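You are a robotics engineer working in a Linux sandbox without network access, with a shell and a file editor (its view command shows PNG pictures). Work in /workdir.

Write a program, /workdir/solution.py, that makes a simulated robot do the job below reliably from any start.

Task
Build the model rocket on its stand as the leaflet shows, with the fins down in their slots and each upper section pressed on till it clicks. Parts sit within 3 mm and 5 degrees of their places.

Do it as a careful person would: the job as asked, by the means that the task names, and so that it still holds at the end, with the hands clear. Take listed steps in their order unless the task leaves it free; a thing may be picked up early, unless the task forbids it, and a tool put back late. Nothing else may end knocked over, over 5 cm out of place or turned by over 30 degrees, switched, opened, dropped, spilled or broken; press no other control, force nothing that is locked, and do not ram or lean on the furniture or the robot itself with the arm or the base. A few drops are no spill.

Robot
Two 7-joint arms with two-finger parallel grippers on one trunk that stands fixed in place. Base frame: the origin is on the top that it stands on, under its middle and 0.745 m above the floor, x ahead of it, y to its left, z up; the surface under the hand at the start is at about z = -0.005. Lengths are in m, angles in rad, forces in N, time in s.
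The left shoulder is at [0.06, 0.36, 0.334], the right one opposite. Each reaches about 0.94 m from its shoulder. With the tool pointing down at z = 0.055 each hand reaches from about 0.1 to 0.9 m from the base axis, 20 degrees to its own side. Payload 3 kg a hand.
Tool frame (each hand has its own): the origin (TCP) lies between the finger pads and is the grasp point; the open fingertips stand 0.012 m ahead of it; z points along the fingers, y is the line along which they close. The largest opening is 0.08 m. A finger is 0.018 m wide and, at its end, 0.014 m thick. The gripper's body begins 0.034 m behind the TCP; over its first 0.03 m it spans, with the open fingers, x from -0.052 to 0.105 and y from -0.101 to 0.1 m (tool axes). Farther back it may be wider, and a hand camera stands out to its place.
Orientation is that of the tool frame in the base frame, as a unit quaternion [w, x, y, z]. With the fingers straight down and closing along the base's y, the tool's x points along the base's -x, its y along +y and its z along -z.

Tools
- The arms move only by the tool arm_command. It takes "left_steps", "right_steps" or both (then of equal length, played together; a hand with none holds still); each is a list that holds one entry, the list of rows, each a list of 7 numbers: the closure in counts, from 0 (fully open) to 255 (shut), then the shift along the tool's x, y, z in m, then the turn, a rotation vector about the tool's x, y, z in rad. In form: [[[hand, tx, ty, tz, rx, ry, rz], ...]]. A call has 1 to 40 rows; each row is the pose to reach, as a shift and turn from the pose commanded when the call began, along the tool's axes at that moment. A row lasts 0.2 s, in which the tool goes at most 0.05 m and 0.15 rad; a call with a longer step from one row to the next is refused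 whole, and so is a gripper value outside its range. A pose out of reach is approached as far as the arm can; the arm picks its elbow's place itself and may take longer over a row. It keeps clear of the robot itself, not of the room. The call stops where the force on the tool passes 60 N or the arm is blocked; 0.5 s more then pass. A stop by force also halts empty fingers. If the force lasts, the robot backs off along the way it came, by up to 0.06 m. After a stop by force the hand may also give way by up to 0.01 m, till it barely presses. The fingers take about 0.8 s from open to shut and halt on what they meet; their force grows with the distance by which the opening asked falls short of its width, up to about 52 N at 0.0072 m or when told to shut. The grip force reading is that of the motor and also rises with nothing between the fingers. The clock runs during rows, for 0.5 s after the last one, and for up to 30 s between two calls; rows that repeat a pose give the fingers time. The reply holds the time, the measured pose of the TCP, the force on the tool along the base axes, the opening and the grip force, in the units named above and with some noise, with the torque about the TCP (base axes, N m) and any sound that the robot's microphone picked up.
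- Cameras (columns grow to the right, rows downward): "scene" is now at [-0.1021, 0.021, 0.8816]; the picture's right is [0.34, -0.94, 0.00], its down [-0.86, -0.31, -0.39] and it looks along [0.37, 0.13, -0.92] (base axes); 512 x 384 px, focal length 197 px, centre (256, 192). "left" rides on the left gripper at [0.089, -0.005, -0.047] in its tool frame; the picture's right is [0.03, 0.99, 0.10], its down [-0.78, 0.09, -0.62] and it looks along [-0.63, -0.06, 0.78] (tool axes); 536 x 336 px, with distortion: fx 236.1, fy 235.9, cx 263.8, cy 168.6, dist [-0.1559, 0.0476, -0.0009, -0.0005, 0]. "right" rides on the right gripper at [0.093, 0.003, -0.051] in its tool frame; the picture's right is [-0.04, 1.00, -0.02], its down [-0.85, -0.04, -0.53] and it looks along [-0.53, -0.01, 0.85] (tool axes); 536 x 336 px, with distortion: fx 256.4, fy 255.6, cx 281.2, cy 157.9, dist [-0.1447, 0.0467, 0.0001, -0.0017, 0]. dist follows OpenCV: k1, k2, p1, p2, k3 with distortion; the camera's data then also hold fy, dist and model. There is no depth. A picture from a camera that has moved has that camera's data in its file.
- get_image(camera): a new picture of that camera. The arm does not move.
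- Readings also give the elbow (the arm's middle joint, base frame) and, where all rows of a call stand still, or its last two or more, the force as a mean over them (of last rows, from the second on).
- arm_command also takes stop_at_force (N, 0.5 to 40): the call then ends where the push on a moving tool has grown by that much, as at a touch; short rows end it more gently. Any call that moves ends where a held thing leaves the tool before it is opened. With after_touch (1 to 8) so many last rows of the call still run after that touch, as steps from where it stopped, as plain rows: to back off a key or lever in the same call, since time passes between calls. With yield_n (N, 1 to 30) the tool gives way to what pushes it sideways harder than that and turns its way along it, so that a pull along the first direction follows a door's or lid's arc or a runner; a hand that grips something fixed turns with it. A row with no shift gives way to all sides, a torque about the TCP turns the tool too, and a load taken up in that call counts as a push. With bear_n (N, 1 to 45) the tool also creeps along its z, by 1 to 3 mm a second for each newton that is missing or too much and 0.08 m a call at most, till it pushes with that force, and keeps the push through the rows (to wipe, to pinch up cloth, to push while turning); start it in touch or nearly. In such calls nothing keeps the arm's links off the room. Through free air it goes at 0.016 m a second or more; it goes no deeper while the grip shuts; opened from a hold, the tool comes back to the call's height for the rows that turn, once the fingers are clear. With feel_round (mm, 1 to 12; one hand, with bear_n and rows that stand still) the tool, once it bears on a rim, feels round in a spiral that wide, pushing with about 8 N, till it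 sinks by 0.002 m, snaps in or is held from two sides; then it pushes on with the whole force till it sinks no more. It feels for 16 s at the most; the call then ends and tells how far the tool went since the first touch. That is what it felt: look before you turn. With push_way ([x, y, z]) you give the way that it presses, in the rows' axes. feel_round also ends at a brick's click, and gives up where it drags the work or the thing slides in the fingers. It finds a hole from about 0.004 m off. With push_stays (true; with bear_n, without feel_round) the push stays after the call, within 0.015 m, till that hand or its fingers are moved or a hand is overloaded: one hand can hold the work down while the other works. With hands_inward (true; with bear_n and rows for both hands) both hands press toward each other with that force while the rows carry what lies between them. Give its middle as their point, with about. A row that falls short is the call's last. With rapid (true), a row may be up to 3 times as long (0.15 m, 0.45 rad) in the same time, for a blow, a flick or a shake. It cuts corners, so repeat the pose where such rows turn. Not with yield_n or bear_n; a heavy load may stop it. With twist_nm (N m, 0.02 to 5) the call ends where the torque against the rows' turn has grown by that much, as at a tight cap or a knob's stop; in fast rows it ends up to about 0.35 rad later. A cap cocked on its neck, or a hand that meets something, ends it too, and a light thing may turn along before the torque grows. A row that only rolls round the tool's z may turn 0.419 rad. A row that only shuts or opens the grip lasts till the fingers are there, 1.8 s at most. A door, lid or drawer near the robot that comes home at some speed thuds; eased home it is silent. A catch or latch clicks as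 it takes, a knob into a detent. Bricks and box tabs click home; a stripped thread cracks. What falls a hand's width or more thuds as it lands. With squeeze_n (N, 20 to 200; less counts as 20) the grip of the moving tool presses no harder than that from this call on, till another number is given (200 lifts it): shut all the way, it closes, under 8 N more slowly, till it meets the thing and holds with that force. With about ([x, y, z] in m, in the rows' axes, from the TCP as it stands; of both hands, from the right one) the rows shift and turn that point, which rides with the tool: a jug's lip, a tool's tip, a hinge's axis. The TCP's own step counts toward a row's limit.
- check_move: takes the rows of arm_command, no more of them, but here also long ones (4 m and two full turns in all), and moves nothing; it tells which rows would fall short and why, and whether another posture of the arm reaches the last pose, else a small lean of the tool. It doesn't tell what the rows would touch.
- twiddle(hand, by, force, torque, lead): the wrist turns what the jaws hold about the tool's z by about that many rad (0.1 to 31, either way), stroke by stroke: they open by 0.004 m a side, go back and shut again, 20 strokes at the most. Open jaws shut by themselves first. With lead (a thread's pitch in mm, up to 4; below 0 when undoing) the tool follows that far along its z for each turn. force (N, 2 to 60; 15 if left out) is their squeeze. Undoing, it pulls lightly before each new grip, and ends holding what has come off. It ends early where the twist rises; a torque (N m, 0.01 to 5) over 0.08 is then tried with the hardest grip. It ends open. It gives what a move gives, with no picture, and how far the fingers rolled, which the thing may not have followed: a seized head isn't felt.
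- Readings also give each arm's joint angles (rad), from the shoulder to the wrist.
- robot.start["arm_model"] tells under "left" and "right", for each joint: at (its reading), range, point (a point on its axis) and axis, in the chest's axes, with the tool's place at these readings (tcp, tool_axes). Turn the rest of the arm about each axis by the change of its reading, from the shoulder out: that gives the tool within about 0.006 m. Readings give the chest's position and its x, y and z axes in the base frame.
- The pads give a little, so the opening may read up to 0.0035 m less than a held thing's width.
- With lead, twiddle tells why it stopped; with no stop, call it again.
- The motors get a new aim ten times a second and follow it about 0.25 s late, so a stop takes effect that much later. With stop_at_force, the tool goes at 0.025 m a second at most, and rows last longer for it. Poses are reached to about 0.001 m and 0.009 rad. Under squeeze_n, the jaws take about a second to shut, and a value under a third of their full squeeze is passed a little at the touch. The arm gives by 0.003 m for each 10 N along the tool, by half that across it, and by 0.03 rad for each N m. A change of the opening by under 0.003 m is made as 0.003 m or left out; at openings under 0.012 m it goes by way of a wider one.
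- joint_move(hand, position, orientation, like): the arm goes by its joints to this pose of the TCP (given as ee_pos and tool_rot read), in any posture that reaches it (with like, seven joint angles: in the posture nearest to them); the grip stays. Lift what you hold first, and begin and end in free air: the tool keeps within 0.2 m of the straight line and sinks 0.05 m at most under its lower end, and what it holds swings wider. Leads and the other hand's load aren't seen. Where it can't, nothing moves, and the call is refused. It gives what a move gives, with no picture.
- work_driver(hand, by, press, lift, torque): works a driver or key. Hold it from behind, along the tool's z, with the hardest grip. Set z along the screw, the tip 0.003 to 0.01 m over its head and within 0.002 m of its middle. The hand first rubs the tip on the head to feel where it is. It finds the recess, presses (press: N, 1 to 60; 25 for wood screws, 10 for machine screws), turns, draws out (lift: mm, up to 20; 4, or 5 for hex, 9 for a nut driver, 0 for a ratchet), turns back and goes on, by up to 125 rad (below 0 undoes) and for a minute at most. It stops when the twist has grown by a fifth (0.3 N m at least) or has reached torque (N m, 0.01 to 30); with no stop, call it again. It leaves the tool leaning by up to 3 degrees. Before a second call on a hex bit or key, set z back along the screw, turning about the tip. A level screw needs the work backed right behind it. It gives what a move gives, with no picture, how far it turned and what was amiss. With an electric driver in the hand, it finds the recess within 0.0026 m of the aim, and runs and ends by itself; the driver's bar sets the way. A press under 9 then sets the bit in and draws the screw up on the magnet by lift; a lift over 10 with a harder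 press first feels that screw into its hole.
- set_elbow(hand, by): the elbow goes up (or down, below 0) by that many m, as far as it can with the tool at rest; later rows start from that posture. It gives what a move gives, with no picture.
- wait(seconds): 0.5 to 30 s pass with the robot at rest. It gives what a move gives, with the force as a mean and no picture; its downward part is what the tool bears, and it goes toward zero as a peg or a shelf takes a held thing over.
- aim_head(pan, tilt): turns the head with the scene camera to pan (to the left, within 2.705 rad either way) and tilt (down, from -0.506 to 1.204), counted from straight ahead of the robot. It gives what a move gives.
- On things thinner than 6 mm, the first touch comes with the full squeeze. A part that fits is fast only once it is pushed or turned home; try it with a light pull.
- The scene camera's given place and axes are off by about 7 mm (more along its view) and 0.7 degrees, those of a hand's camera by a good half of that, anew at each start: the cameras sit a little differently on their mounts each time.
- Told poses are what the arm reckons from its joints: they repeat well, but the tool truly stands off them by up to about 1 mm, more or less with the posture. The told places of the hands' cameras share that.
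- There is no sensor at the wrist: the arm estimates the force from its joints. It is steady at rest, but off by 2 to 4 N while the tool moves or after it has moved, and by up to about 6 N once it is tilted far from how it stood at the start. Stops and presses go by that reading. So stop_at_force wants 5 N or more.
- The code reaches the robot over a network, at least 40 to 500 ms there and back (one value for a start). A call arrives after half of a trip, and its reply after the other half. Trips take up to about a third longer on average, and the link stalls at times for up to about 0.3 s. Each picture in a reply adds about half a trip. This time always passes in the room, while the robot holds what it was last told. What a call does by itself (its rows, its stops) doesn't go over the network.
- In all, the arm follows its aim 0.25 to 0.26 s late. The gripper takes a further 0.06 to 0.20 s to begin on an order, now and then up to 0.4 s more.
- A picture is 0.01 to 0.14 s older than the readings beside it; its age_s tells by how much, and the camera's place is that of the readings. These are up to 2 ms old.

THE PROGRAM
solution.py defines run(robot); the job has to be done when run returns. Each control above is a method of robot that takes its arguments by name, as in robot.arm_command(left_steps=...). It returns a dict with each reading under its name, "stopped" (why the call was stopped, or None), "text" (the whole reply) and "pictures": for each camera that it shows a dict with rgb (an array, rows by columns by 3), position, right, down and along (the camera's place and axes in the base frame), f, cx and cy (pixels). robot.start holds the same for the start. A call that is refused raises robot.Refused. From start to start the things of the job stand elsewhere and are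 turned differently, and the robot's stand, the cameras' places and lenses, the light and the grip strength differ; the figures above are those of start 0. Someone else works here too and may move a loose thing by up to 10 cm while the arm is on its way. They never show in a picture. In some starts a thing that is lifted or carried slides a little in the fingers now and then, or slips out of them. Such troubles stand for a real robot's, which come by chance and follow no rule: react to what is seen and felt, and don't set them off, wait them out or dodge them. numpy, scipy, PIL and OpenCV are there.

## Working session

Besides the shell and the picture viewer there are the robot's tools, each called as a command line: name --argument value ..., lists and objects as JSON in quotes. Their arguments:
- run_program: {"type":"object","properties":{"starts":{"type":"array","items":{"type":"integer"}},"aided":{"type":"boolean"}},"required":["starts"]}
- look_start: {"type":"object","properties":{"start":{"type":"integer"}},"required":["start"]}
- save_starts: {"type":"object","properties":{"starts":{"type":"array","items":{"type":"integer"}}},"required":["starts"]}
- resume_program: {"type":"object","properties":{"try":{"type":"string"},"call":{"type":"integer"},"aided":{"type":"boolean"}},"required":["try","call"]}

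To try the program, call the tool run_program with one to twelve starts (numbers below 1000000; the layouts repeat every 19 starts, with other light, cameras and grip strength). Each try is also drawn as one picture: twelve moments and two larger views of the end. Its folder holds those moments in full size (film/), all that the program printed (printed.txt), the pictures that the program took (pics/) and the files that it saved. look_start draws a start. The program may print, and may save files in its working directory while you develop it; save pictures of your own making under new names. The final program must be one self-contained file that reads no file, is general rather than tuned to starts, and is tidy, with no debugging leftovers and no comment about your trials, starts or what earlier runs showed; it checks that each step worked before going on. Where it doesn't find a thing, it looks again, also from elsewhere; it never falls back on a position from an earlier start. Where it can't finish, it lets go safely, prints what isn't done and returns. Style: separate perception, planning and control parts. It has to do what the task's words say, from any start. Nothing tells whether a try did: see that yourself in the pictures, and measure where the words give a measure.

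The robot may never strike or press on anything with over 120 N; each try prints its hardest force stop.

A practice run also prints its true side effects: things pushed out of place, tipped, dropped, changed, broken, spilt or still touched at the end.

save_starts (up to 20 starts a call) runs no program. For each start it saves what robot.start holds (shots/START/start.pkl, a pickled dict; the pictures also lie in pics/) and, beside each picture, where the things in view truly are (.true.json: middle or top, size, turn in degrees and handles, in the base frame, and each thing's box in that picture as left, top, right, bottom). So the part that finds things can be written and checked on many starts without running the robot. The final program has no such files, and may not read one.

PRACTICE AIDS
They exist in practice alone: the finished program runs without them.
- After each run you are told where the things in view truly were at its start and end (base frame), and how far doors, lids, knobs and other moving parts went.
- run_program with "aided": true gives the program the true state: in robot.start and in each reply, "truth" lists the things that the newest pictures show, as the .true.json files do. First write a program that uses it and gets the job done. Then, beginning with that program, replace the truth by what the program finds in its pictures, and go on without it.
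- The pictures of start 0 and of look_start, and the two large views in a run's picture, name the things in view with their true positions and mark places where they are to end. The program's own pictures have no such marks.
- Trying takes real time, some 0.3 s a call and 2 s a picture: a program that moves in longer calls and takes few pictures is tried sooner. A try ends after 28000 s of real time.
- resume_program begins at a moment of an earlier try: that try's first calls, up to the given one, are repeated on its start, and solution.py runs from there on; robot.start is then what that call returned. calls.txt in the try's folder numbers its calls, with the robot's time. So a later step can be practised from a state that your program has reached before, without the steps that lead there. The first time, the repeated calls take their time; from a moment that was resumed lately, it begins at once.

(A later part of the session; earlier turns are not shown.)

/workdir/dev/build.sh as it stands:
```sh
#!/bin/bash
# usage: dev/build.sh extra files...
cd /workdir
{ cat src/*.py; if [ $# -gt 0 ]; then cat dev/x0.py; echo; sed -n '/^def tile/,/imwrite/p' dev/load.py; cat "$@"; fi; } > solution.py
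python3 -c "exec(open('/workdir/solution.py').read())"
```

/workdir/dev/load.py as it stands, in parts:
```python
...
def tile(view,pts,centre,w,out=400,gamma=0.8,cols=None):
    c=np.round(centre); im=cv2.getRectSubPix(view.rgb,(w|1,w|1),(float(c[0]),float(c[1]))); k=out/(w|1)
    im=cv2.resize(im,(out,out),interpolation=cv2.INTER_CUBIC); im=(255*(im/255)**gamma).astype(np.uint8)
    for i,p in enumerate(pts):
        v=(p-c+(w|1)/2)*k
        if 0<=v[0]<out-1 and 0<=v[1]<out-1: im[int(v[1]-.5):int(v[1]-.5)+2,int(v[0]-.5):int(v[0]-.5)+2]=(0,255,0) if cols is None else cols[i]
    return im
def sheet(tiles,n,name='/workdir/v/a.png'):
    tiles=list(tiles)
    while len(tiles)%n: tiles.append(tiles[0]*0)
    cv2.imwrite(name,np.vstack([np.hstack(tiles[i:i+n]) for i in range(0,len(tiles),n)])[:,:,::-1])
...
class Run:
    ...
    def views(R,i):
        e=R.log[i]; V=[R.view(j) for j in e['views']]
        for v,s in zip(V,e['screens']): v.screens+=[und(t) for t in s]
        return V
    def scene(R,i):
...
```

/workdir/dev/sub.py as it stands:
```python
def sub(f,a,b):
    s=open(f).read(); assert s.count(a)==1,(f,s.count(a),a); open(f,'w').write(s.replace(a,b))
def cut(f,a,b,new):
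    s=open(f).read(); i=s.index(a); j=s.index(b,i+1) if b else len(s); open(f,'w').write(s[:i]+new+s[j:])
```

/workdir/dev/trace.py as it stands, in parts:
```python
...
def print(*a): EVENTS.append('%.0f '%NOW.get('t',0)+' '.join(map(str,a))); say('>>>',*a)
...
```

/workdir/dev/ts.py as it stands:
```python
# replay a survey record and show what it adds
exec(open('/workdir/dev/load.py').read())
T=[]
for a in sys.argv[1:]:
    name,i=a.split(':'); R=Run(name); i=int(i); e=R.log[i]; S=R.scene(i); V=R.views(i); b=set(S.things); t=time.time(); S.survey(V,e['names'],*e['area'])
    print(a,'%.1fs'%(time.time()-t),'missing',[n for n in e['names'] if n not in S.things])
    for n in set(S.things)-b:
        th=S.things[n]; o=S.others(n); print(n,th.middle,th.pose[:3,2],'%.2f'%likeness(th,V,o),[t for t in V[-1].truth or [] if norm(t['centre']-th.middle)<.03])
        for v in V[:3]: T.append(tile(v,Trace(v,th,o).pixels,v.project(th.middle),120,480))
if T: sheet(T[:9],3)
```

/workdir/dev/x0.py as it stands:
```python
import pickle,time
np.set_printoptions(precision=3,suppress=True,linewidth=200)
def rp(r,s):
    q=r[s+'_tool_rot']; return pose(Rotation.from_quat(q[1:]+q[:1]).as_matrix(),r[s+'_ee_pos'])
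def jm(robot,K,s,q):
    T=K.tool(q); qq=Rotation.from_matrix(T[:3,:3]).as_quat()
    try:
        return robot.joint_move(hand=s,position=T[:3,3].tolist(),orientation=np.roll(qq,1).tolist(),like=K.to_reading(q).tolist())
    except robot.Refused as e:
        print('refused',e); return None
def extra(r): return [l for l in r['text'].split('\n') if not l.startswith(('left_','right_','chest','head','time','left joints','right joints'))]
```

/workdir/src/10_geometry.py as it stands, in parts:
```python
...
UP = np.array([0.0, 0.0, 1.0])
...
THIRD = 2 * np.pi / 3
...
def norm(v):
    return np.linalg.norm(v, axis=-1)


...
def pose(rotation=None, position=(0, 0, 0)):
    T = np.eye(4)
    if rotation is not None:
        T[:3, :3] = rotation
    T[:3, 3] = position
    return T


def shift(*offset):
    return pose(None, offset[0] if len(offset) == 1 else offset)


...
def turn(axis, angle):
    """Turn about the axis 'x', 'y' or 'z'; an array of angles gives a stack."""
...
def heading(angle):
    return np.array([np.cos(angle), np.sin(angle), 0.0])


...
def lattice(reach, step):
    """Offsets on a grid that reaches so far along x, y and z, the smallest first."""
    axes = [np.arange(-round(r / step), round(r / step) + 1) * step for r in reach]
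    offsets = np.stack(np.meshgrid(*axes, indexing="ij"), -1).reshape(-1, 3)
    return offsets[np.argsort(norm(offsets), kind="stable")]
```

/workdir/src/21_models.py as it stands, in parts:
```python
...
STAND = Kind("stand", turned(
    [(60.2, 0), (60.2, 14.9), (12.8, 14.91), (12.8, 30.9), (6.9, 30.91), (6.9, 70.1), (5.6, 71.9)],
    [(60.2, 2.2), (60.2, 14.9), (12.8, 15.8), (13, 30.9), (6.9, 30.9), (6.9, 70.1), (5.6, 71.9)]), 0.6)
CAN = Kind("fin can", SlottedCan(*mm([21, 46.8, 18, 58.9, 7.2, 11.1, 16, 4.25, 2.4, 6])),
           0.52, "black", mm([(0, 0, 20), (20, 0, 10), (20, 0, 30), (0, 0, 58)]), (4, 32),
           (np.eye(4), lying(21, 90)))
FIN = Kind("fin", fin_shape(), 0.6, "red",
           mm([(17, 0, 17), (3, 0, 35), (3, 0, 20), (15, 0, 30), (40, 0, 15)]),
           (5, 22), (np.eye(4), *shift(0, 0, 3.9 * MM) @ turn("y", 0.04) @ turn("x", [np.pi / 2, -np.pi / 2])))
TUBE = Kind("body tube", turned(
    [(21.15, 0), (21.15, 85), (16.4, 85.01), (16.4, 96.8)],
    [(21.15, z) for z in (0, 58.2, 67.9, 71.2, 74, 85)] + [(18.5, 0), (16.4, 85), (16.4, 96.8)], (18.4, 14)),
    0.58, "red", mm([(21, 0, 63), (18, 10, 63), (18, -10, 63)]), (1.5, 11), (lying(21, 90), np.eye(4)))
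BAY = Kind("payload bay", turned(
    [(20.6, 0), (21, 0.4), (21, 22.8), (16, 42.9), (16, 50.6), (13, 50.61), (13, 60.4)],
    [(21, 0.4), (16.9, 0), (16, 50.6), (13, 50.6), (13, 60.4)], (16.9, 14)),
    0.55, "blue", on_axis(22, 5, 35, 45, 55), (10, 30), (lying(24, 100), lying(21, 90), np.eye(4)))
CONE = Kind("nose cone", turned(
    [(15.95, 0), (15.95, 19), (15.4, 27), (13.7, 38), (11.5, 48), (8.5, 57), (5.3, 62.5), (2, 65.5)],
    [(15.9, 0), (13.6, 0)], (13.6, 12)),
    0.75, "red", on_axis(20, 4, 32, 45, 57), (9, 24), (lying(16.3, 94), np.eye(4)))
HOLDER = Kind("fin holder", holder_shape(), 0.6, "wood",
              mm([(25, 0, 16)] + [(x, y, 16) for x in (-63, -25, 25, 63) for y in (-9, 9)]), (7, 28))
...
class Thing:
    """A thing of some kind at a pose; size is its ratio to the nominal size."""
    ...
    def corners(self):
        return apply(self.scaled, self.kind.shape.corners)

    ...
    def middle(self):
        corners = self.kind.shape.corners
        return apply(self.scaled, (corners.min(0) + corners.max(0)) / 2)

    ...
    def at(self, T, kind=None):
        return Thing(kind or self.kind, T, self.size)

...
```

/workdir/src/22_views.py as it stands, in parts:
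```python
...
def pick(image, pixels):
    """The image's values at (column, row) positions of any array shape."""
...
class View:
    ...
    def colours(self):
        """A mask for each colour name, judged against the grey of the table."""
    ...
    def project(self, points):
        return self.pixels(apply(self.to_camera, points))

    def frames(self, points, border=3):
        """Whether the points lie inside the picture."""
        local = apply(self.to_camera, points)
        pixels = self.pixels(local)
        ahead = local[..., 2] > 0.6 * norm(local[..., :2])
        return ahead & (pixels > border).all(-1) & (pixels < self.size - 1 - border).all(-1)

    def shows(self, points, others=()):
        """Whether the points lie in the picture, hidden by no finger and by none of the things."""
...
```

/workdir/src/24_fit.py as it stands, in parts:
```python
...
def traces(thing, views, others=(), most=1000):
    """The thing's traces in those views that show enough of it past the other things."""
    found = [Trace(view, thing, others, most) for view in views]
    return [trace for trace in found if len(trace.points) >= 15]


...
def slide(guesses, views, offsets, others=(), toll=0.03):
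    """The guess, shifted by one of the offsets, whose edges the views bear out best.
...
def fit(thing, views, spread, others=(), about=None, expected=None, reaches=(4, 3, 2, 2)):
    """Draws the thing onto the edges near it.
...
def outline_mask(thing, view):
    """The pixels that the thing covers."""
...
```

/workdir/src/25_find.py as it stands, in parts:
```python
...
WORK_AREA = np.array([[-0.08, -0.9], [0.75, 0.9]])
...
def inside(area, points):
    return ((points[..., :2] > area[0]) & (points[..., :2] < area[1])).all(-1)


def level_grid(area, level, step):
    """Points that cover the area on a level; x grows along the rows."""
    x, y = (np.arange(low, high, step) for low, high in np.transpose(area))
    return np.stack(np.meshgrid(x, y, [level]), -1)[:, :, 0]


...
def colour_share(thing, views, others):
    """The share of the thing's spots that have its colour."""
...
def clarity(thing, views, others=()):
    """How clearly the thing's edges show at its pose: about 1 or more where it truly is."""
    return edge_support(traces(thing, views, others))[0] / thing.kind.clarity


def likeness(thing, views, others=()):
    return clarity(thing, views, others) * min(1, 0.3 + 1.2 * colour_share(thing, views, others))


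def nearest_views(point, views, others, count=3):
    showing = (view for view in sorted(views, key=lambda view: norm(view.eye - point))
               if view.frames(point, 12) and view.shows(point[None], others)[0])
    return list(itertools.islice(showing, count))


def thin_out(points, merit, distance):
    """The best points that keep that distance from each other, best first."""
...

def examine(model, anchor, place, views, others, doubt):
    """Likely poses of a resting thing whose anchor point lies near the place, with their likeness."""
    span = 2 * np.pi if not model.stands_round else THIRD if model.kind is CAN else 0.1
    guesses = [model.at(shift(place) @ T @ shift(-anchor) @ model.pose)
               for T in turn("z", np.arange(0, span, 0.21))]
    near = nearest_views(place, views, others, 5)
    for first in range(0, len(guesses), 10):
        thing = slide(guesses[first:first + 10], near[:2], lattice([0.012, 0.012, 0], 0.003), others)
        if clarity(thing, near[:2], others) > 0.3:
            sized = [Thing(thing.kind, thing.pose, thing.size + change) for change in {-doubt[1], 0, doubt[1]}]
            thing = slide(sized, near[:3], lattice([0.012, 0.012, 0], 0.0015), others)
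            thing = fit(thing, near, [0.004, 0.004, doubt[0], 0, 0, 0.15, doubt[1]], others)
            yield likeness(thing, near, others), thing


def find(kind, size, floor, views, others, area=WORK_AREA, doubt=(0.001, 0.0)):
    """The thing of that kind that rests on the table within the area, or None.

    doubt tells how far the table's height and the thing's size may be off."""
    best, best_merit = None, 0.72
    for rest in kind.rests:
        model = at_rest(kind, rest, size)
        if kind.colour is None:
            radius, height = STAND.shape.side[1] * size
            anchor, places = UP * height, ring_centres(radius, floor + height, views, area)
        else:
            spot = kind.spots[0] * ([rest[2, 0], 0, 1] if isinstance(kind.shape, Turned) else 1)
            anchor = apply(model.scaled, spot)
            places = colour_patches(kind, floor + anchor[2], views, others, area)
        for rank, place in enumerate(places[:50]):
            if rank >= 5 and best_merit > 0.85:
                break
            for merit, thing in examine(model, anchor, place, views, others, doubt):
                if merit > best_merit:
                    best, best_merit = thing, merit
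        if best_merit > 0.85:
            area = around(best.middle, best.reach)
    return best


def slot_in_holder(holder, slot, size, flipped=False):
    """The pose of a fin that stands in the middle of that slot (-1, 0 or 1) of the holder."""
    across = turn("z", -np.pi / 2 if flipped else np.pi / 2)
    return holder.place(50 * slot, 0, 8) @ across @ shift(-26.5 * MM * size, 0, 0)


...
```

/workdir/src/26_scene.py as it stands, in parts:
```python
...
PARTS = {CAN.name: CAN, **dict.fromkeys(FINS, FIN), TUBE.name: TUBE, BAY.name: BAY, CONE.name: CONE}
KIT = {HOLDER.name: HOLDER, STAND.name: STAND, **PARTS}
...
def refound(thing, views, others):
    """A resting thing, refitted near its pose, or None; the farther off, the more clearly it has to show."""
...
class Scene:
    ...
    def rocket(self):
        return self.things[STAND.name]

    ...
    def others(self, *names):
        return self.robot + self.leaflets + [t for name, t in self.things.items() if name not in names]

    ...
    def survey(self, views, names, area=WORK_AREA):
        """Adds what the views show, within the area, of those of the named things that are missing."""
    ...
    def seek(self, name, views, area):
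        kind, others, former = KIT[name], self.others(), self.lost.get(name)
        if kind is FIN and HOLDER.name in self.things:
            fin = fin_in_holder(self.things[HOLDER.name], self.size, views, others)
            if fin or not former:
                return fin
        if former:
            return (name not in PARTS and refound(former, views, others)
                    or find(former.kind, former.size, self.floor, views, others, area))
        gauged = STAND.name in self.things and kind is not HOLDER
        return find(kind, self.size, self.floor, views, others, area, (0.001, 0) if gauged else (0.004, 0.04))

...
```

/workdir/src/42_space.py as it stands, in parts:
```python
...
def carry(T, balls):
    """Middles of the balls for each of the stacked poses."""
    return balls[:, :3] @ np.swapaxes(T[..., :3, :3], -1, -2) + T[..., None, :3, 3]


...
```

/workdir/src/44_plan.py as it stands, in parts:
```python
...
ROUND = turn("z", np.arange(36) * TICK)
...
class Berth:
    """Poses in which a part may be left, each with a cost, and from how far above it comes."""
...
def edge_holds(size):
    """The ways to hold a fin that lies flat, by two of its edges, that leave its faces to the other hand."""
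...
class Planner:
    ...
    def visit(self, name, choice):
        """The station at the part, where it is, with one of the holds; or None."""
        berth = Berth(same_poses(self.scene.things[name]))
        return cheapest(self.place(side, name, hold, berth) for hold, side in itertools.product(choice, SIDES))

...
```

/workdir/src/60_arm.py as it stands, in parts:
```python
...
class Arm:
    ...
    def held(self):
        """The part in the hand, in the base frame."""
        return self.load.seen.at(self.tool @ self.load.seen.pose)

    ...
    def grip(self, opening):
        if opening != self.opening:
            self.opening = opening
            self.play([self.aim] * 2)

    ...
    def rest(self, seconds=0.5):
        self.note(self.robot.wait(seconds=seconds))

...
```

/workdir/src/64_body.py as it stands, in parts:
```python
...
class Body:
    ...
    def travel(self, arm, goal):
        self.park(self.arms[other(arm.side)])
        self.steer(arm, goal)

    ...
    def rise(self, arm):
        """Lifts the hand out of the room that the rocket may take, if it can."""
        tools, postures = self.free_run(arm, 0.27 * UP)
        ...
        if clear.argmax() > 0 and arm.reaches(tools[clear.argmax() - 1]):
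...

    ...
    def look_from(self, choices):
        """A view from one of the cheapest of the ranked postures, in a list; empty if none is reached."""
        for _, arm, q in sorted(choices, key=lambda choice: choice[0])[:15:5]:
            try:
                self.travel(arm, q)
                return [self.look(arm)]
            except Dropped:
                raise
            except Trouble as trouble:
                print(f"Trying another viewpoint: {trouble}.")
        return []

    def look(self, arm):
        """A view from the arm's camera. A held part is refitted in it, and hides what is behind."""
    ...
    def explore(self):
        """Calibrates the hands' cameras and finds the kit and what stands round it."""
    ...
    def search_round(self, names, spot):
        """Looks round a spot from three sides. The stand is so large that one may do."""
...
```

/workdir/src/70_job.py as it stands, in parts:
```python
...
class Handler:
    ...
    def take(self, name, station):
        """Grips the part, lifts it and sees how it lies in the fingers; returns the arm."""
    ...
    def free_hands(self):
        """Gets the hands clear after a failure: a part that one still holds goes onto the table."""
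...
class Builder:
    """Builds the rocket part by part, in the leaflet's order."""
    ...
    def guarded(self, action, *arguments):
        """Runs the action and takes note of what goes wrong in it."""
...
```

```bash
cd /workdir && export OMP_NUM_THREADS=1 OPENBLAS_NUM_THREADS=1 && cp -r src old/src_019 && cat > /tmp/e.py <<'EOF'
exec(open('/workdir/dev/sub.py').read())
f='/workdir/src/25_find.py'
cut(f,"def likeness","def nearest_views",'''def likeness(thing, views, others=()):
    """Its clarity, less where little of it shows or it lacks its colour. Black may look grey in the glare."""
    shown = sum(len(trace.points) for trace in traces(thing, views, others))
    coloured = (0.6 if thing.kind.colour == "black" else 0.3) + 1.2 * colour_share(thing, views, others)
    return clarity(thing, views, others) * min(1, shown / 200) * min(1, coloured)


''')
cut(f,"def examine","def find(",'''def spun(thing, views, others):
    """The thing as it is; the fin can, turned about its axis so that its slots are where the views show them."""
    turns = turn("z", np.arange(20 if thing.kind is CAN else 1) * THIRD / 20)
    return slide([thing.at(T) for T in thing.pose @ turns], views, np.zeros((1, 3)), others)


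def examine(model, anchor, place, views, others, doubt):
    """Likely poses of a resting thing whose anchor point lies near the place, with their likeness."""
    guesses = [model.at(shift(place) @ T @ shift(-anchor) @ model.pose)
               for T in turn("z", np.arange(1 if model.stands_round else 30) * 0.21)]
    near = nearest_views(place, views, others, 5)
    for first in range(0, len(guesses), 10):
        thing = slide(guesses[first:first + 10], near[:2], lattice([0.012, 0.012, 0], 0.003), others)
        if clarity(thing, near[:2], others) > 0.3:
            sized = [Thing(thing.kind, thing.pose, thing.size + change) for change in {-doubt[1], 0, doubt[1]}]
            thing = spun(slide(sized, near[:3], lattice([0.012, 0.012, 1.5 * doubt[0]], 0.0015), others), near, others)
            thing = fit(thing, near, [0.004, 0.004, doubt[0], 0, 0, 0.15, doubt[1]], others)
            yield likeness(thing, near, others), thing


''')
sub(f,"def slot_in_holder",'''def colour_heaps(kind, floor, views, others, area):
    """Points over the table where all views show much of the kind's colour that no known thing accounts for."""
    points = (level_grid(area, floor, 0.005).reshape(-1, 1, 3) + np.outer(np.arange(1, 13) * 0.005, UP)).reshape(-1, 3)
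    amounts = []
    for view in views:
        mask = view.colours[kind.colour].copy()
        for member in (member for thing in others + view.screens for member in thing.members):
            if member.kind.colour in (kind.colour, "paper", None) and member.kind is not STAND:
                mask[outline_mask(member, view)] *= 0.2
        amounts.append(pick(cv2.GaussianBlur(mask, (0, 0), 7), view.project(points)) * view.frames(points))
    amount = np.mean(np.sqrt(amounts), 0) ** 2
    best = np.argsort(-amount)[:min(2000, np.sum(amount > (0.15 if kind is TUBE else 0.28)))]
    return thin_out(points[best], amount[best], 0.025)


def tumbled(kind, size, place, views, others):
    """Likely poses of a part that lies any way up with its first spot near the place, and their likeness."""
    heights = np.linspace(-1, 1, 300)
    turns = turn("z", np.arange(300) * 2.4) @ turn("y", np.arccos(heights))
    model = Thing(kind, shift(-kind.spots[0] * size * (1 if kind is FIN else UP)), size)
    if kind is FIN:
        turns = (turns[:, None] @ turn("z", np.arange(30) * 0.21)).reshape(-1, 4, 4)
        outline = place + 0.85 * model.corners[8:] @ np.swapaxes(turns[:, :3, :3], 1, 2)
        promise = np.max([sum(pick(view.colours[kind.colour], view.project(outline + offset)).sum(1) for view in views)
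                          for offset in lattice([0.005] * 3, 0.005)], 0)
    else:
        promise = -abs(heights)
    offsets = lattice([0.007] * 3, 0.00175) if kind is FIN else lattice([0.014] * 3, 0.0035)
    guesses = [slide([model.at(shift(place) @ T @ model.pose)], views, offsets, others)
               for T in turns[np.argsort(-promise)[:180]]]
    for guess in sorted(guesses, key=lambda guess: -likeness(guess, views, others))[:8]:
        for _ in range(2):
            guess = fit(spun(guess, views, others), views, [0.004] * 3 + [0.15] * 3 + [0], others)
        yield likeness(guess, views, others), guess


def find_fallen(kind, size, floor, views, others, area):
    """A part that has fallen within the area, where it may lie on another thing or lean against it; or None."""
    resting = find(kind, size, floor, views, others, area)
    best, best_merit = resting, likeness(resting, views, others) + 0.08 if resting else 0.8
    for place in colour_heaps(kind, floor, views, others, area)[:5]:
        if best_merit < 1.0:
            for merit, part in tumbled(kind, size, place, views, others):
                if merit > best_merit and part.corners[:, 2].min() > floor - 0.004:
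                    best, best_merit = part, merit
    return best


def slot_in_holder''')
f='/workdir/src/26_scene.py'
sub(f,'''        if former:
            return (name not in PARTS and refound(former, views, others)
''','''        if former and name in PARTS and area is not WORK_AREA:
            return find_fallen(kind, self.size, self.floor, views, others, area)
        if former:
            return (name not in PARTS and refound(former, views, others)
''')
EOF
python /tmp/e.py; sed -i 's/S.survey(V,e\[.names.\],\*e\[.area.\])/S.survey(V,e["names"],*e["area"])/' dev/ts.py; python dev/ts.py 019_start21:20 019_start22:8 019_start22:11 | cut -c1-250
```

```text
019_start21:20 0.9s missing ['fin 1']
019_start22:8 4.8s missing []
fin can [0.35  0.134 0.012] [ 0.994  0.114 -0.   ] 0.77 [{'name': 'fin can', 'centre': [0.351, 0.123, 0.013], 'size': [0.044, 0.044, 0.062], 'yaw': -85.0, 'tilt': 90, 'foot_top_z': [-0.015, 0.041]}]
019_start22:11 5.0s missing []
fin can [0.351 0.123 0.013] [0.997 0.078 0.   ] 0.84 [{'name': 'fin can', 'centre': [0.351, 0.123, 0.013], 'size': [0.044, 0.044, 0.062], 'yaw': -85.0, 'tilt': 90, 'foot_top_z': [-0.015, 0.041]}]
```

View /workdir/v/a.png

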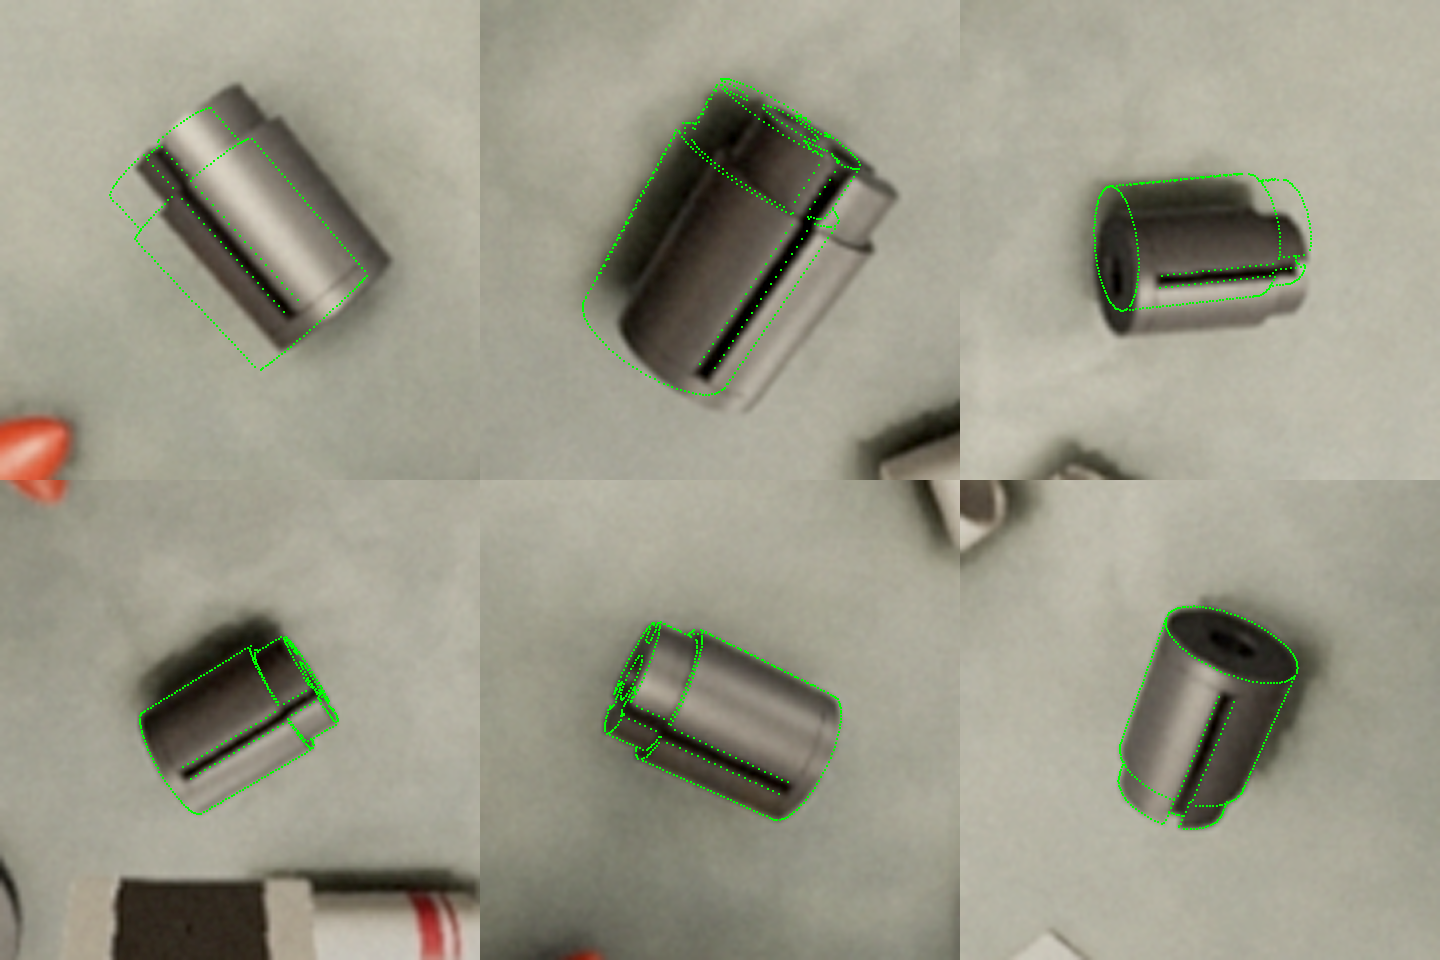

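```bash
cd /workdir && export OMP_NUM_THREADS=1 OPENBLAS_NUM_THREADS=1 && cat > dev/scatter.py <<'EOF'

# development only: drops parts over the stand, the holder and the table, and records how they lie
def _run(robot):
    B=Builder(robot); body,S,P,H=B.body,B.scene,B.planner,B.handler; rng=np.random.default_rng(int(time.time()))
    body.explore(); order=list(PARTS)
    for kind in list(PARTS.values())[:rng.choice([0,0,1,2])]:
        any(B.guarded(B.step,kind,0) for _ in range(5))
    def one(name):
        H.free_hands(); kind=PARTS[name]
        if name not in S.things:
            body.search_round([name],S.lost[name].middle)
            if name not in S.things: return True
        if HOLDER.name in S.things and rng.random()<(.45 if kind is FIN else .2): spot=S.things[HOLDER.name].place(rng.uniform(-60,60),rng.uniform(-10,10),0)[:3,3]+UP*.05
        else: spot=S.rocket.pose[:3,3]+heading(rng.uniform(0,7))*rng.uniform(.035,.07)+UP*(.1 if S.built else .06)
        poses=shift(spot)@ROUND[::3]@turn('y',rng.normal()*.3)@turn('x',rng.normal()*.2)@shift(-.02*(kind is FIN),0,0); berth=Berth(poses,0.0,0.01)
        st=P.pick(name,berth) or kind is FIN and P.visit(name,edge_holds(S.size))
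        if not st: EVENTS.append('cannot pick '+name); return True
        arm=H.take(name,st)
        if st.hold.by_edges: berth=Berth(shift(spot+UP*.03)@ROUND[::3]@turn('y',rng.normal()*.5)@pose(arm.held.pose[:3,:3])@shift(-.02,0,-.02),0.0,0.01)
        H.carry(arm,berth); S.lost[name]=arm.held; arm.load=None; arm.grip(.075); arm.rest(2); body.rise(arm)
        v=arm.look(); body.search_round([name],spot); EVENTS.append('%.0f dropped %s, found %s'%(NOW['t'],name,name in S.things and S.things[name].middle))
        return True
    for name in [n for n in order if n not in S.built]*2+[n for n in order[:4] if n not in S.built]:
        if name in S.things and STAND.name in S.things: any(B.guarded(one,name) for _ in range(2))
EOF
sed -i 's/np.sum(amount > (0.15 if kind is TUBE else 0.28))/np.sum(amount > 0.12)/' src/25_find.py; python dev/ts.py 019_start21:20 | cut -c1-250; dev/build.sh dev/trace.py dev/scatter.py
```

```text
019_start21:20 1.0s missing ['fin 1']
```

```bash
cd /workdir && export OMP_NUM_THREADS=1 OPENBLAS_NUM_THREADS=1 && python - <<'EOF'
exec(open('/workdir/dev/load.py').read())
R=Run('019_start21'); i=20; e=R.log[i]; S=R.scene(i); V=R.views(i); o=S.others()
print(colour_heaps(FIN,S.floor,V,o,e['area'][0]), S.lost.keys())
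T=[]
for view in V:
    mask = view.colours['red'].copy()
    im=view.rgb.copy(); im[mask>0]=(255,0,255)
    for member in (member for thing in o + view.screens for member in thing.members):
        if member.kind.colour in ('red', "paper", None) and member.kind is not STAND: im[outline_mask(member, view)] //=2
    T.append(im)
sheet(T,3)
EOF
```

```text
[] dict_keys(['fin 1'])
```

View /workdir/v/a.png

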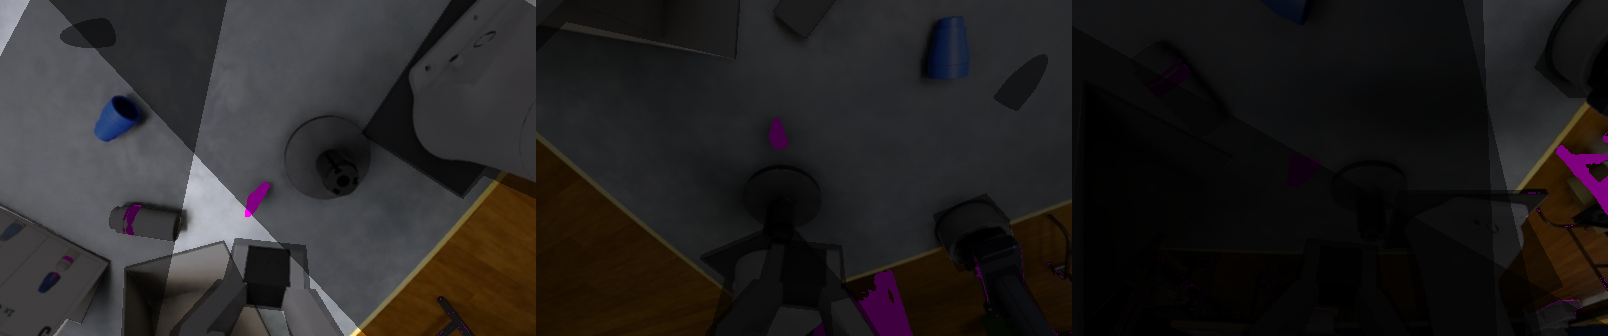

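```bash
cd /workdir && export OMP_NUM_THREADS=1 OPENBLAS_NUM_THREADS=1 && cat > /tmp/e.py <<'EOF'
exec(open('/workdir/dev/sub.py').read())
f='/workdir/src/25_find.py'
sub(f,'''        for member in (member for thing in others + view.screens for member in thing.members):
            if member.kind.colour in (kind.colour, "paper", None) and member.kind is not STAND:
''','''        for member in (member for thing in others for member in thing.members):
            if member.kind.colour == kind.colour and view.frames(member.middle, -40):
''')
sub(f,'''    return thin_out(points[best], amount[best], 0.025)
''','''    best = best[sum(view.shows(points[best], others) for view in views) > 1]
    return thin_out(points[best], amount[best] - 0.5 * norm(points[best, :2] - area.mean(0)), 0.025)
''')
f='/workdir/src/64_body.py'
sub(f,'''            try:
                self.travel(arm, q)
''','''            try:
                self.travel(arm, q)
                arm.grip(0.0 if arm.load else arm.FULL_OPENING)
''')
EOF
python /tmp/e.py;  python dev/ts.py 019_start21:20 | cut -c1-250; dev/build.sh dev/trace.py dev/scatter.py
```

```text
019_start21:20 5.5s missing []
fin 1 [0.304 0.181 0.022] [-0.963  0.268  0.002] 1.33 [{'name': 'rocket fin', 'centre': [0.304, 0.18, 0.022], 'size': [0.049, 0.007, 0.038], 'yaw': -16.0, 'tilt': 90, 'foot_top_z': [-0.002, 0.047]}]
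```

View /workdir/v/a.png

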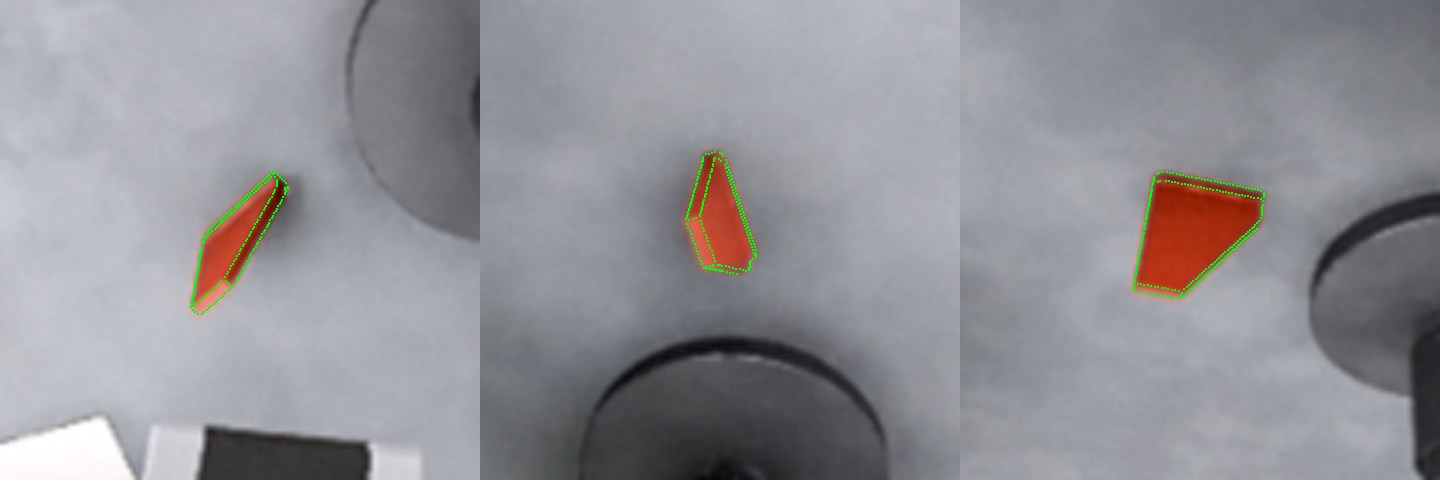

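run_program --starts '[24,25,26,27]' --aided true

```text
start 24: the program ran to its end; ended at 1068 s after 851 calls; force stops 0; side effects: rk can is still touched; picture: runs/020_start24/film.png
truly, at the start (base frame, m): rocket stand middle [0.146, -0.122, 0.026], turned -5.0 degrees; fin can middle [0.28, 0.206, 0.019], turned 155.0 degrees; rocket fin middle [0.361, -0.15, 0.017], turned 11.0 degrees; rocket fin middle [0.37, -0.199, 0.017], turned 11.0 degrees; body tube middle [0.183, 0.039, 0.011], turned -135.0 degrees; payload bay middle [0.414, -0.001, 0.009], turned 132.0 degrees; nose cone middle [0.362, 0.092, 0.004], turned -119.0 degrees; leaflet middle [0.612, -0.096, 0.118], turned -77.0 degrees; planet carrier middle [0.483, -0.514, 0.003], turned -96.0 degrees; leaflet middle [0.672, -0.536, 0.118], turned -78.0 degrees; ring gear middle [0.35, -0.537, 0.006], turned -78.0 degrees; gearbox bridge middle [0.502, -0.712, -0.006], turned -33.0 degrees; fin holder middle [0.362, -0.15, -0.001], turned -79.0 degrees; gearbox base middle [0.359, -0.747, 0.021], turned -62.0 degrees; leaflet middle [0.486, 0.323, 0.118], turned 109.0 degrees
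truly, at the end (base frame, m): rocket stand middle [0.146, -0.122, 0.026], turned -5.0 degrees; fin can middle [0.16, -0.074, 0.035], turned -31.0 degrees; rocket fin middle [0.102, -0.087, 0.009], turned -116.0 degrees; rocket fin middle [-0.002, -0.107, -0.007], turned -177.0 degrees; rocket fin middle [0.077, 0.061, 0.0], turned 114.0 degrees; body tube middle [0.049, -0.126, 0.011], turned -18.0 degrees; payload bay middle [0.008, 0.066, 0.008], turned 119.0 degrees; nose cone middle [0.028, -0.223, 0.005], turned -65.0 degrees
t 1068 cpu 245 calls 850 pics 119 pecks None mem 452
159 dropped fin can, found [ 0.074 -0.162  0.019]
256 dropped fin 1, found [0.075 0.064 0.01 ]
289 ['heard: thud']
313 dropped fin 2, found [ 0.005 -0.11  -0.006]
371 dropped fin 3, found [ 0.473 -0.242 -0.006]
427 dropped body tube, found [ 0.31  -0.201  0.013]
480 dropped payload bay, found [ 0.233 -0.284  0.01 ]
536 dropped nose cone, found [ 0.256 -0.156  0.005]
589 dropped fin can, found [ 0.191 -0.137  0.026]
cannot pick fin 1
cannot pick fin 2
674 dropped fin 3, found [ 0.103 -0.088  0.01 ]
706 Trying again: body tube lies a little otherwise.
748 slid body tube [0.8, 0.9, -8.6]
791 dropped body tube, found [ 0.049 -0.126  0.013]
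846 dropped payload bay, found [-0.004  0.057  0.011]
926 dropped nose cone, found [ 0.029 -0.223  0.005]
972 refused
1011 dropped fin can, found False
cannot pick fin 1
cannot pick fin 2
1064 Trying again: the hand has met something before fin 3.
1068 Trying again: the hand has met something before fin 3.

start 25: the program ran to its end; ended at 910 s after 590 calls; force stops 0; side effects: none; picture: runs/020_start25/film.png
truly, at the start (base frame, m): rocket stand middle [0.284, 0.05, 0.032], turned -7.0 degrees; fin can middle [0.111, -0.115, 0.025], turned 28.0 degrees; rocket fin middle [0.29, -0.167, 0.024], turned 2.0 degrees; rocket fin middle [0.287, -0.217, 0.024], turned 1.0 degrees; body tube middle [0.028, 0.187, 0.017], turned -78.0 degrees; payload bay middle [0.114, 0.214, 0.015], turned -100.0 degrees; nose cone middle [0.196, -0.088, 0.01], turned 162.0 degrees; planet carrier middle [0.576, -0.341, 0.009], turned -82.0 degrees; leaflet middle [0.541, -0.002, 0.129], turned -59.0 degrees; deck plate middle [0.761, 0.177, 0.016], turned -103.0 degrees; flight camera middle [0.547, 0.46, 0.007], turned 134.0 degrees; leaflet middle [0.767, -0.39, 0.129], turned -64.0 degrees; ring gear middle [0.459, -0.458, 0.011], turned -59.0 degrees; leaflet middle [0.318, 0.377, 0.129], turned 121.0 degrees; quadcopter frame middle [0.794, 0.396, 0.012], turned 113.0 degrees; fin holder middle [0.288, -0.167, 0.006], turned -89.0 degrees
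truly, at the end (base frame, m): rocket stand middle [0.284, 0.05, 0.032], turned -7.0 degrees; fin can middle [0.284, 0.05, 0.057], turned 41.0 degrees; rocket fin middle [0.274, -0.123, 0.017], turned -36.0 degrees; rocket fin middle [0.22, 0.114, -0.001], turned -72.0 degrees; rocket fin middle [0.272, 0.016, 0.053], turned -110.0 degrees; body tube middle [0.293, 0.152, 0.017], turned -139.0 degrees; payload bay middle [0.114, -0.117, 0.015], turned -95.0 degrees; nose cone middle [0.085, -0.038, 0.011], turned 160.0 degrees; fin holder middle [0.287, -0.175, 0.006], turned -87.0 degrees; leaflet middle [0.541, -0.002, 0.129], turned -59.0 degrees; leaflet middle [0.318, 0.377, 0.129], turned 121.0 degrees
t 910 cpu 92 calls 590 pics 113 pecks [0, 0] mem 581
250 ['heard: thud']
269 dropped fin 2, found [ 0.232  0.229 -0.002]
325 dropped fin 3, found [ 0.198  0.106 -0.002]
365 slid body tube [0.9, -0.0, 30.5]
378 ['heard: thud']
401 dropped body tube, found [ 0.258 -0.057  0.017]
439 ['heard: thud']
460 dropped payload bay, found [0.185 0.01  0.016]
481 Trying again: nose cone is not where it was.
518 Trying again: nose cone cannot be brought there as it is held.
518 put_down
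606 dropped fin 2, found [0.208 0.104 0.004]
648 ['heard: thud, thud']
667 dropped fin 3, found [ 0.148  0.239 -0.   ]
688 Trying again: body tube lies a little otherwise.
716 slid body tube [-0.8, -0.8, -39.1]
740 dropped body tube, found [0.293 0.152 0.017]
762 Trying again: payload bay cannot be brought there as it is held.
762 put_down
787 Trying again: payload bay lies a little otherwise.
816 ['heard: thud']
839 dropped nose cone, found [ 0.085 -0.039  0.01 ]
cannot pick fin 2
910 dropped fin 3, found [ 0.273 -0.123  0.017]

start 26: the program ran to its end; ended at 776 s after 477 calls; force stops 0; side effects: rk fin1 is still touched; picture: runs/020_start26/film.png
truly, at the start (base frame, m): rocket stand middle [0.165, 0.126, 0.031], turned 64.0 degrees; fin can middle [0.099, -0.032, 0.024], turned 128.0 degrees; rocket fin middle [0.32, -0.113, 0.022], turned -10.0 degrees; rocket fin middle [0.315, -0.166, 0.022], turned -10.0 degrees; body tube middle [0.374, 0.223, 0.015], turned 12.0 degrees; payload bay middle [0.393, 0.041, 0.014], turned 93.0 degrees; nose cone middle [0.249, 0.29, 0.009], turned 25.0 degrees; leaflet middle [0.603, -0.044, 0.122], turned -96.0 degrees; leaflet middle [0.545, 0.407, 0.122], turned 101.0 degrees; deck plate middle [0.83, -0.066, 0.013], turned 139.0 degrees; deck nut middle [0.876, -0.167, 0.001], turned 120.0 degrees; flight camera middle [0.819, 0.336, 0.005], turned 117.0 degrees; leaflet middle [0.571, -0.484, 0.122], turned -82.0 degrees; red motor arm middle [0.987, -0.152, 0.016], turned -178.0 degrees; yellow motor arm middle [0.985, -0.098, 0.016], turned -178.0 degrees; red motor arm middle [0.984, -0.044, 0.016], turned -178.0 degrees
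truly, at the end (base frame, m): rocket stand middle [0.165, 0.126, 0.031], turned 64.0 degrees; fin can middle [0.165, 0.126, 0.058], turned 161.0 degrees; rocket fin middle [0.222, -0.075, 0.056], turned -98.0 degrees; rocket fin middle [0.269, -0.102, -0.003], turned -97.0 degrees; body tube middle [0.149, -0.248, 0.016], turned 97.0 degrees; payload bay middle [0.309, 0.015, 0.014], turned 20.0 degrees; nose cone middle [0.054, 0.058, 0.009], turned -74.0 degrees; ring gear middle [0.246, -0.411, 0.009], turned -98.0 degrees; planet carrier middle [0.393, -0.372, 0.006], turned -55.0 degrees; leaflet middle [0.603, -0.044, 0.122], turned -96.0 degrees
t 775 cpu 99 calls 477 pics 77 pecks [0, 0] mem 562
340 dropped fin 1, found [ 0.388 -0.222 -0.003]
401 dropped fin 2, found [ 0.225 -0.075 -0.002]
497 dropped body tube, found False
595 dropped payload bay, found [0.309 0.015 0.013]
677 dropped nose cone, found [0.055 0.058 0.008]
726 ['heard: thud, thud']
747 dropped fin 1, found [ 0.269 -0.101 -0.003]
775 Trying again: fin 2 cannot be brought there as it is held.
775 put_down
775 Trying again: fin 2 cannot be brought there as it is held.
775 put_down
775 Trying again: fin 2 cannot be brought there as it is held.
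775 put_down
775 Trying again: fin 2 cannot be brought there as it is held.
775 put_down
775 Trying again: fin 2 cannot be brought there as it is held.
775 put_down
775 Trying again: fin 2 cannot be brought there as it is held.
775 put_down
775 Trying again: fin 2 cannot be brought there as it is held.
775 put_down
775 Trying again: fin 2 cannot be brought there as it is held.

start 27: the program ran to its end; ended at 747 s after 534 calls; force stops 0; side effects: none; picture: runs/020_start27/film.png
truly, at the start (base frame, m): rocket stand middle [0.151, -0.052, 0.035], turned 75.0 degrees; fin can middle [0.153, 0.253, 0.029], turned -160.0 degrees; rocket fin middle [0.23, -0.158, 0.027], turned 16.0 degrees; rocket fin middle [0.243, -0.204, 0.027], turned 16.0 degrees; rocket fin middle [0.257, -0.25, 0.027], turned 16.0 degrees; body tube middle [0.33, -0.022, 0.02], turned -145.0 degrees; payload bay middle [0.259, 0.149, 0.018], turned -95.0 degrees; nose cone middle [0.367, 0.072, 0.014], turned 178.0 degrees; leaflet middle [0.6, -0.044, 0.138], turned -80.0 degrees; planet carrier middle [0.479, -0.409, 0.012], turned -60.0 degrees; ring gear middle [0.345, -0.437, 0.014], turned -109.0 degrees; leaflet middle [0.677, -0.478, 0.138], turned -80.0 degrees; fin holder middle [0.244, -0.204, 0.008], turned -74.0 degrees; gearbox bridge middle [0.494, -0.617, 0.004], turned -83.0 degrees; gearbox base middle [0.348, -0.614, 0.027], turned -60.0 degrees; leaflet middle [0.514, 0.388, 0.138], turned 151.0 degrees
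truly, at the end (base frame, m): rocket stand middle [0.151, -0.052, 0.035], turned 75.0 degrees; fin can middle [0.184, -0.034, 0.045], turned -102.0 degrees; rocket fin middle [0.271, -0.242, 0.002], turned 129.0 degrees; rocket fin middle [0.068, 0.006, 0.002], turned -72.0 degrees; rocket fin middle [0.308, -0.294, 0.002], turned 65.0 degrees; body tube middle [0.098, -0.226, 0.02], turned -77.0 degrees; payload bay middle [0.514, -0.356, 0.018], turned 62.0 degrees; nose cone middle [0.483, -0.168, 0.014], turned -146.0 degrees; fin holder middle [0.239, -0.253, 0.008], turned -71.0 degrees; leaflet middle [0.6, -0.044, 0.138], turned -80.0 degrees
t 747 cpu 196 calls 534 pics 94 pecks None mem 581
145 dropped fin can, found False
228 dropped fin 1, found [ 0.288 -0.277  0.002]
279 dropped fin 2, found [ 0.258 -0.229  0.019]
331 dropped fin 3, found [ 0.172 -0.253  0.002]
350 slid body tube [0.2, 2.0, 46.7]
380 dropped body tube, found [ 0.099 -0.225  0.021]
418 slid payload bay [0.2, -1.1, -109.6]
429 slid payload bay [7.5, 5.1, 59.8]
458 dropped payload bay, found False
516 Trying again: nose cone cannot be brought there as it is held.
516 put_down
585 dropped nose cone, found False
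cannot pick fin 1
618 Trying again: fin 2 is not where it was.
cannot pick fin 2
659 ['heard: thud']
676 dropped fin 3, found [ 0.274 -0.281  0.017]
cannot pick body tube
cannot pick fin 1
cannot pick fin 2
723 slid fin [1.7, 0.4, 8.4]
725 ['heard: thud']
747 dropped fin 3, found [0.068 0.006 0.003]
```

```bash
cd /workdir && export OMP_NUM_THREADS=1 OPENBLAS_NUM_THREADS=1 && cat > dev/tf.py <<'EOF'
# fallen parts: replay of the close searches against the truth
exec(open('/workdir/dev/load.py').read())
TN={'rocket stand':STAND,'fin can':CAN,'body tube':TUBE,'payload bay':BAY,'nose cone':CONE,'fin holder':HOLDER,'rocket fin':FIN}
N=[n for n in sorted(os.listdir('/workdir/runs')) if n[:3]>='019' and os.path.exists(f'/workdir/runs/{n}/log.pkl') and n!='019_start24']
if len(sys.argv)>2: N=[n for n in N if n[:3] in sys.argv[2:]]
for name in N[int(sys.argv[1])::2]:
    R=Run(name)
    for i,e in enumerate(R.log):
        if e['what']!='survey' or not e['area']: continue
        S=R.scene(i); V=R.views(i); want=[n for n in e['names'] if n not in S.things]; before=[m for t in S.things.values() for m in t.members]
        t0=time.time(); S.survey(V,e['names'],*e['area']); t0=time.time()-t0
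        for n in want:
            L={tuple(t['centre']):t for v in V for t in v.truth or [] if TN.get(t['name']) is KIT[n] and inside(e['area'][0],np.array(t['centre'])) and not any(b.kind is KIT[n] and norm(b.middle-t['centre'])<.006 for b in before)}
            th=S.things.get(n)
            if th:
                d=min([norm(th.middle-c) for c in L]+[9]); 
                if d>.003 or t0>20 or likeness(th,V,S.others(n))<.9: print(f'{name}:{i}',n,'%.0fs'%t0,'err %.1f like %.2f'%(d*1000,likeness(th,V,S.others(n))),th.middle.round(3),[(t['centre'],t['tilt']) for t in L.values()] if d>.003 else '',flush=True)
                else: print('ok',flush=True)
            else: print(f'{name}:{i}',n,'%.0fs'%t0,'MISSED' if L else 'absent',[(t['centre'],t['tilt']) for t in L.values()],flush=True)
EOF
cat > dev/two.sh <<'EOF'
#!/bin/bash
export OMP_NUM_THREADS=1 OPENBLAS_NUM_THREADS=1; s=$1; shift
python $s 0 "$@" > /tmp/b0 2>&1 & python $s 1 "$@" > /tmp/b1 2>&1; wait; cat /tmp/b0 /tmp/b1 | sort | uniq -c | cut -c5-260
EOF
chmod +x dev/two.sh; dev/two.sh dev/tf.py
```

```text
Still running in the background as job /tmp/bash_jobs.1000/b05a86b1832a (pid 2775).
```

```bash
cat /tmp/bash_jobs.1000/b05a86b1832a/stdout
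```

```text
  1 019_start21:31 fin 1 23s absent []
  1 019_start22:10 fin can 55s err 0.7 like 0.90 [0.351 0.124 0.013] 
  1 019_start22:11 fin can 56s err 0.3 like 0.84 [0.351 0.123 0.013] 
  1 019_start22:12 fin can 18s err 9000.0 like 1.06 [ 0.44  -0.287  0.031] []
  1 019_start22:13 fin can 56s absent []
  1 019_start22:14 fin can 35s err 9000.0 like 0.85 [ 0.416 -0.476  0.028] []
  1 019_start22:15 fin can 27s absent []
  1 019_start22:16 fin can 49s absent []
  1 019_start22:17 fin can 37s absent []
  1 019_start22:18 fin can 54s absent []
  1 019_start22:19 fin can 50s absent []
  1 019_start22:8 fin can 25s err 0.6 like 1.13 [0.351 0.124 0.013] 
  1 019_start23:77 body tube 51s absent []
  1 020_start24:12 fin 1 2s err 10.3 like 0.96 [0.075 0.064 0.01 ] [([0.077, 0.061, 0.0], 148)]
  1 020_start24:27 body tube 1s err 9000.0 like 1.06 [ 0.31  -0.201  0.013] []
  1 020_start24:42 fin can 69s err 0.5 like 0.82 [ 0.191 -0.137  0.026] 
  1 020_start24:58 payload bay 1s err 15.3 like 0.96 [-0.004  0.057  0.011] [([0.008, 0.065, 0.008], 100)]
  1 020_start24:68 fin can 63s MISSED [([0.161, -0.074, 0.035], 0)]
  1 020_start24:7 fin can 52s err 1.4 like 0.87 [ 0.074 -0.162  0.019] 
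  1 020_start26:37 body tube 49s absent []
  1 020_start27:12 fin 1 2s err 5.8 like 1.15 [ 0.288 -0.277  0.002] [([0.291, -0.277, 0.007], 118)]
  1 020_start27:33 payload bay 37s MISSED [([0.242, -0.185, 0.047], 0)]
  1 020_start27:42 nose cone 25s absent []
  1 020_start27:7 fin can 69s MISSED [([0.184, -0.034, 0.045], 0)]
 38 ok
```

```bash
cd /workdir && export OMP_NUM_THREADS=1 OPENBLAS_NUM_THREADS=1 && python - <<'EOF'
exec(open('/workdir/dev/load.py').read())
T=[]
for a,c in [('019_start22:12',(.44,-.287,.031)),('020_start24:12',(.077,.061,0)),('020_start24:58',(.008,.065,.008)),('020_start24:68',(.161,-.074,.035)),('020_start27:12',(.291,-.277,.007)),('020_start27:33',(.242,-.185,.047)),('020_start27:7',(.184,-.034,.045)),('020_start24:42',(.191,-.137,.026))]:
    name,i=a.split(':'); R=Run(name)
    for v in R.views(int(i)): T.append(tile(v,[],v.project(np.array(c)),110,260))
sheet(T,6)
EOF
```

```text
(no output)
```

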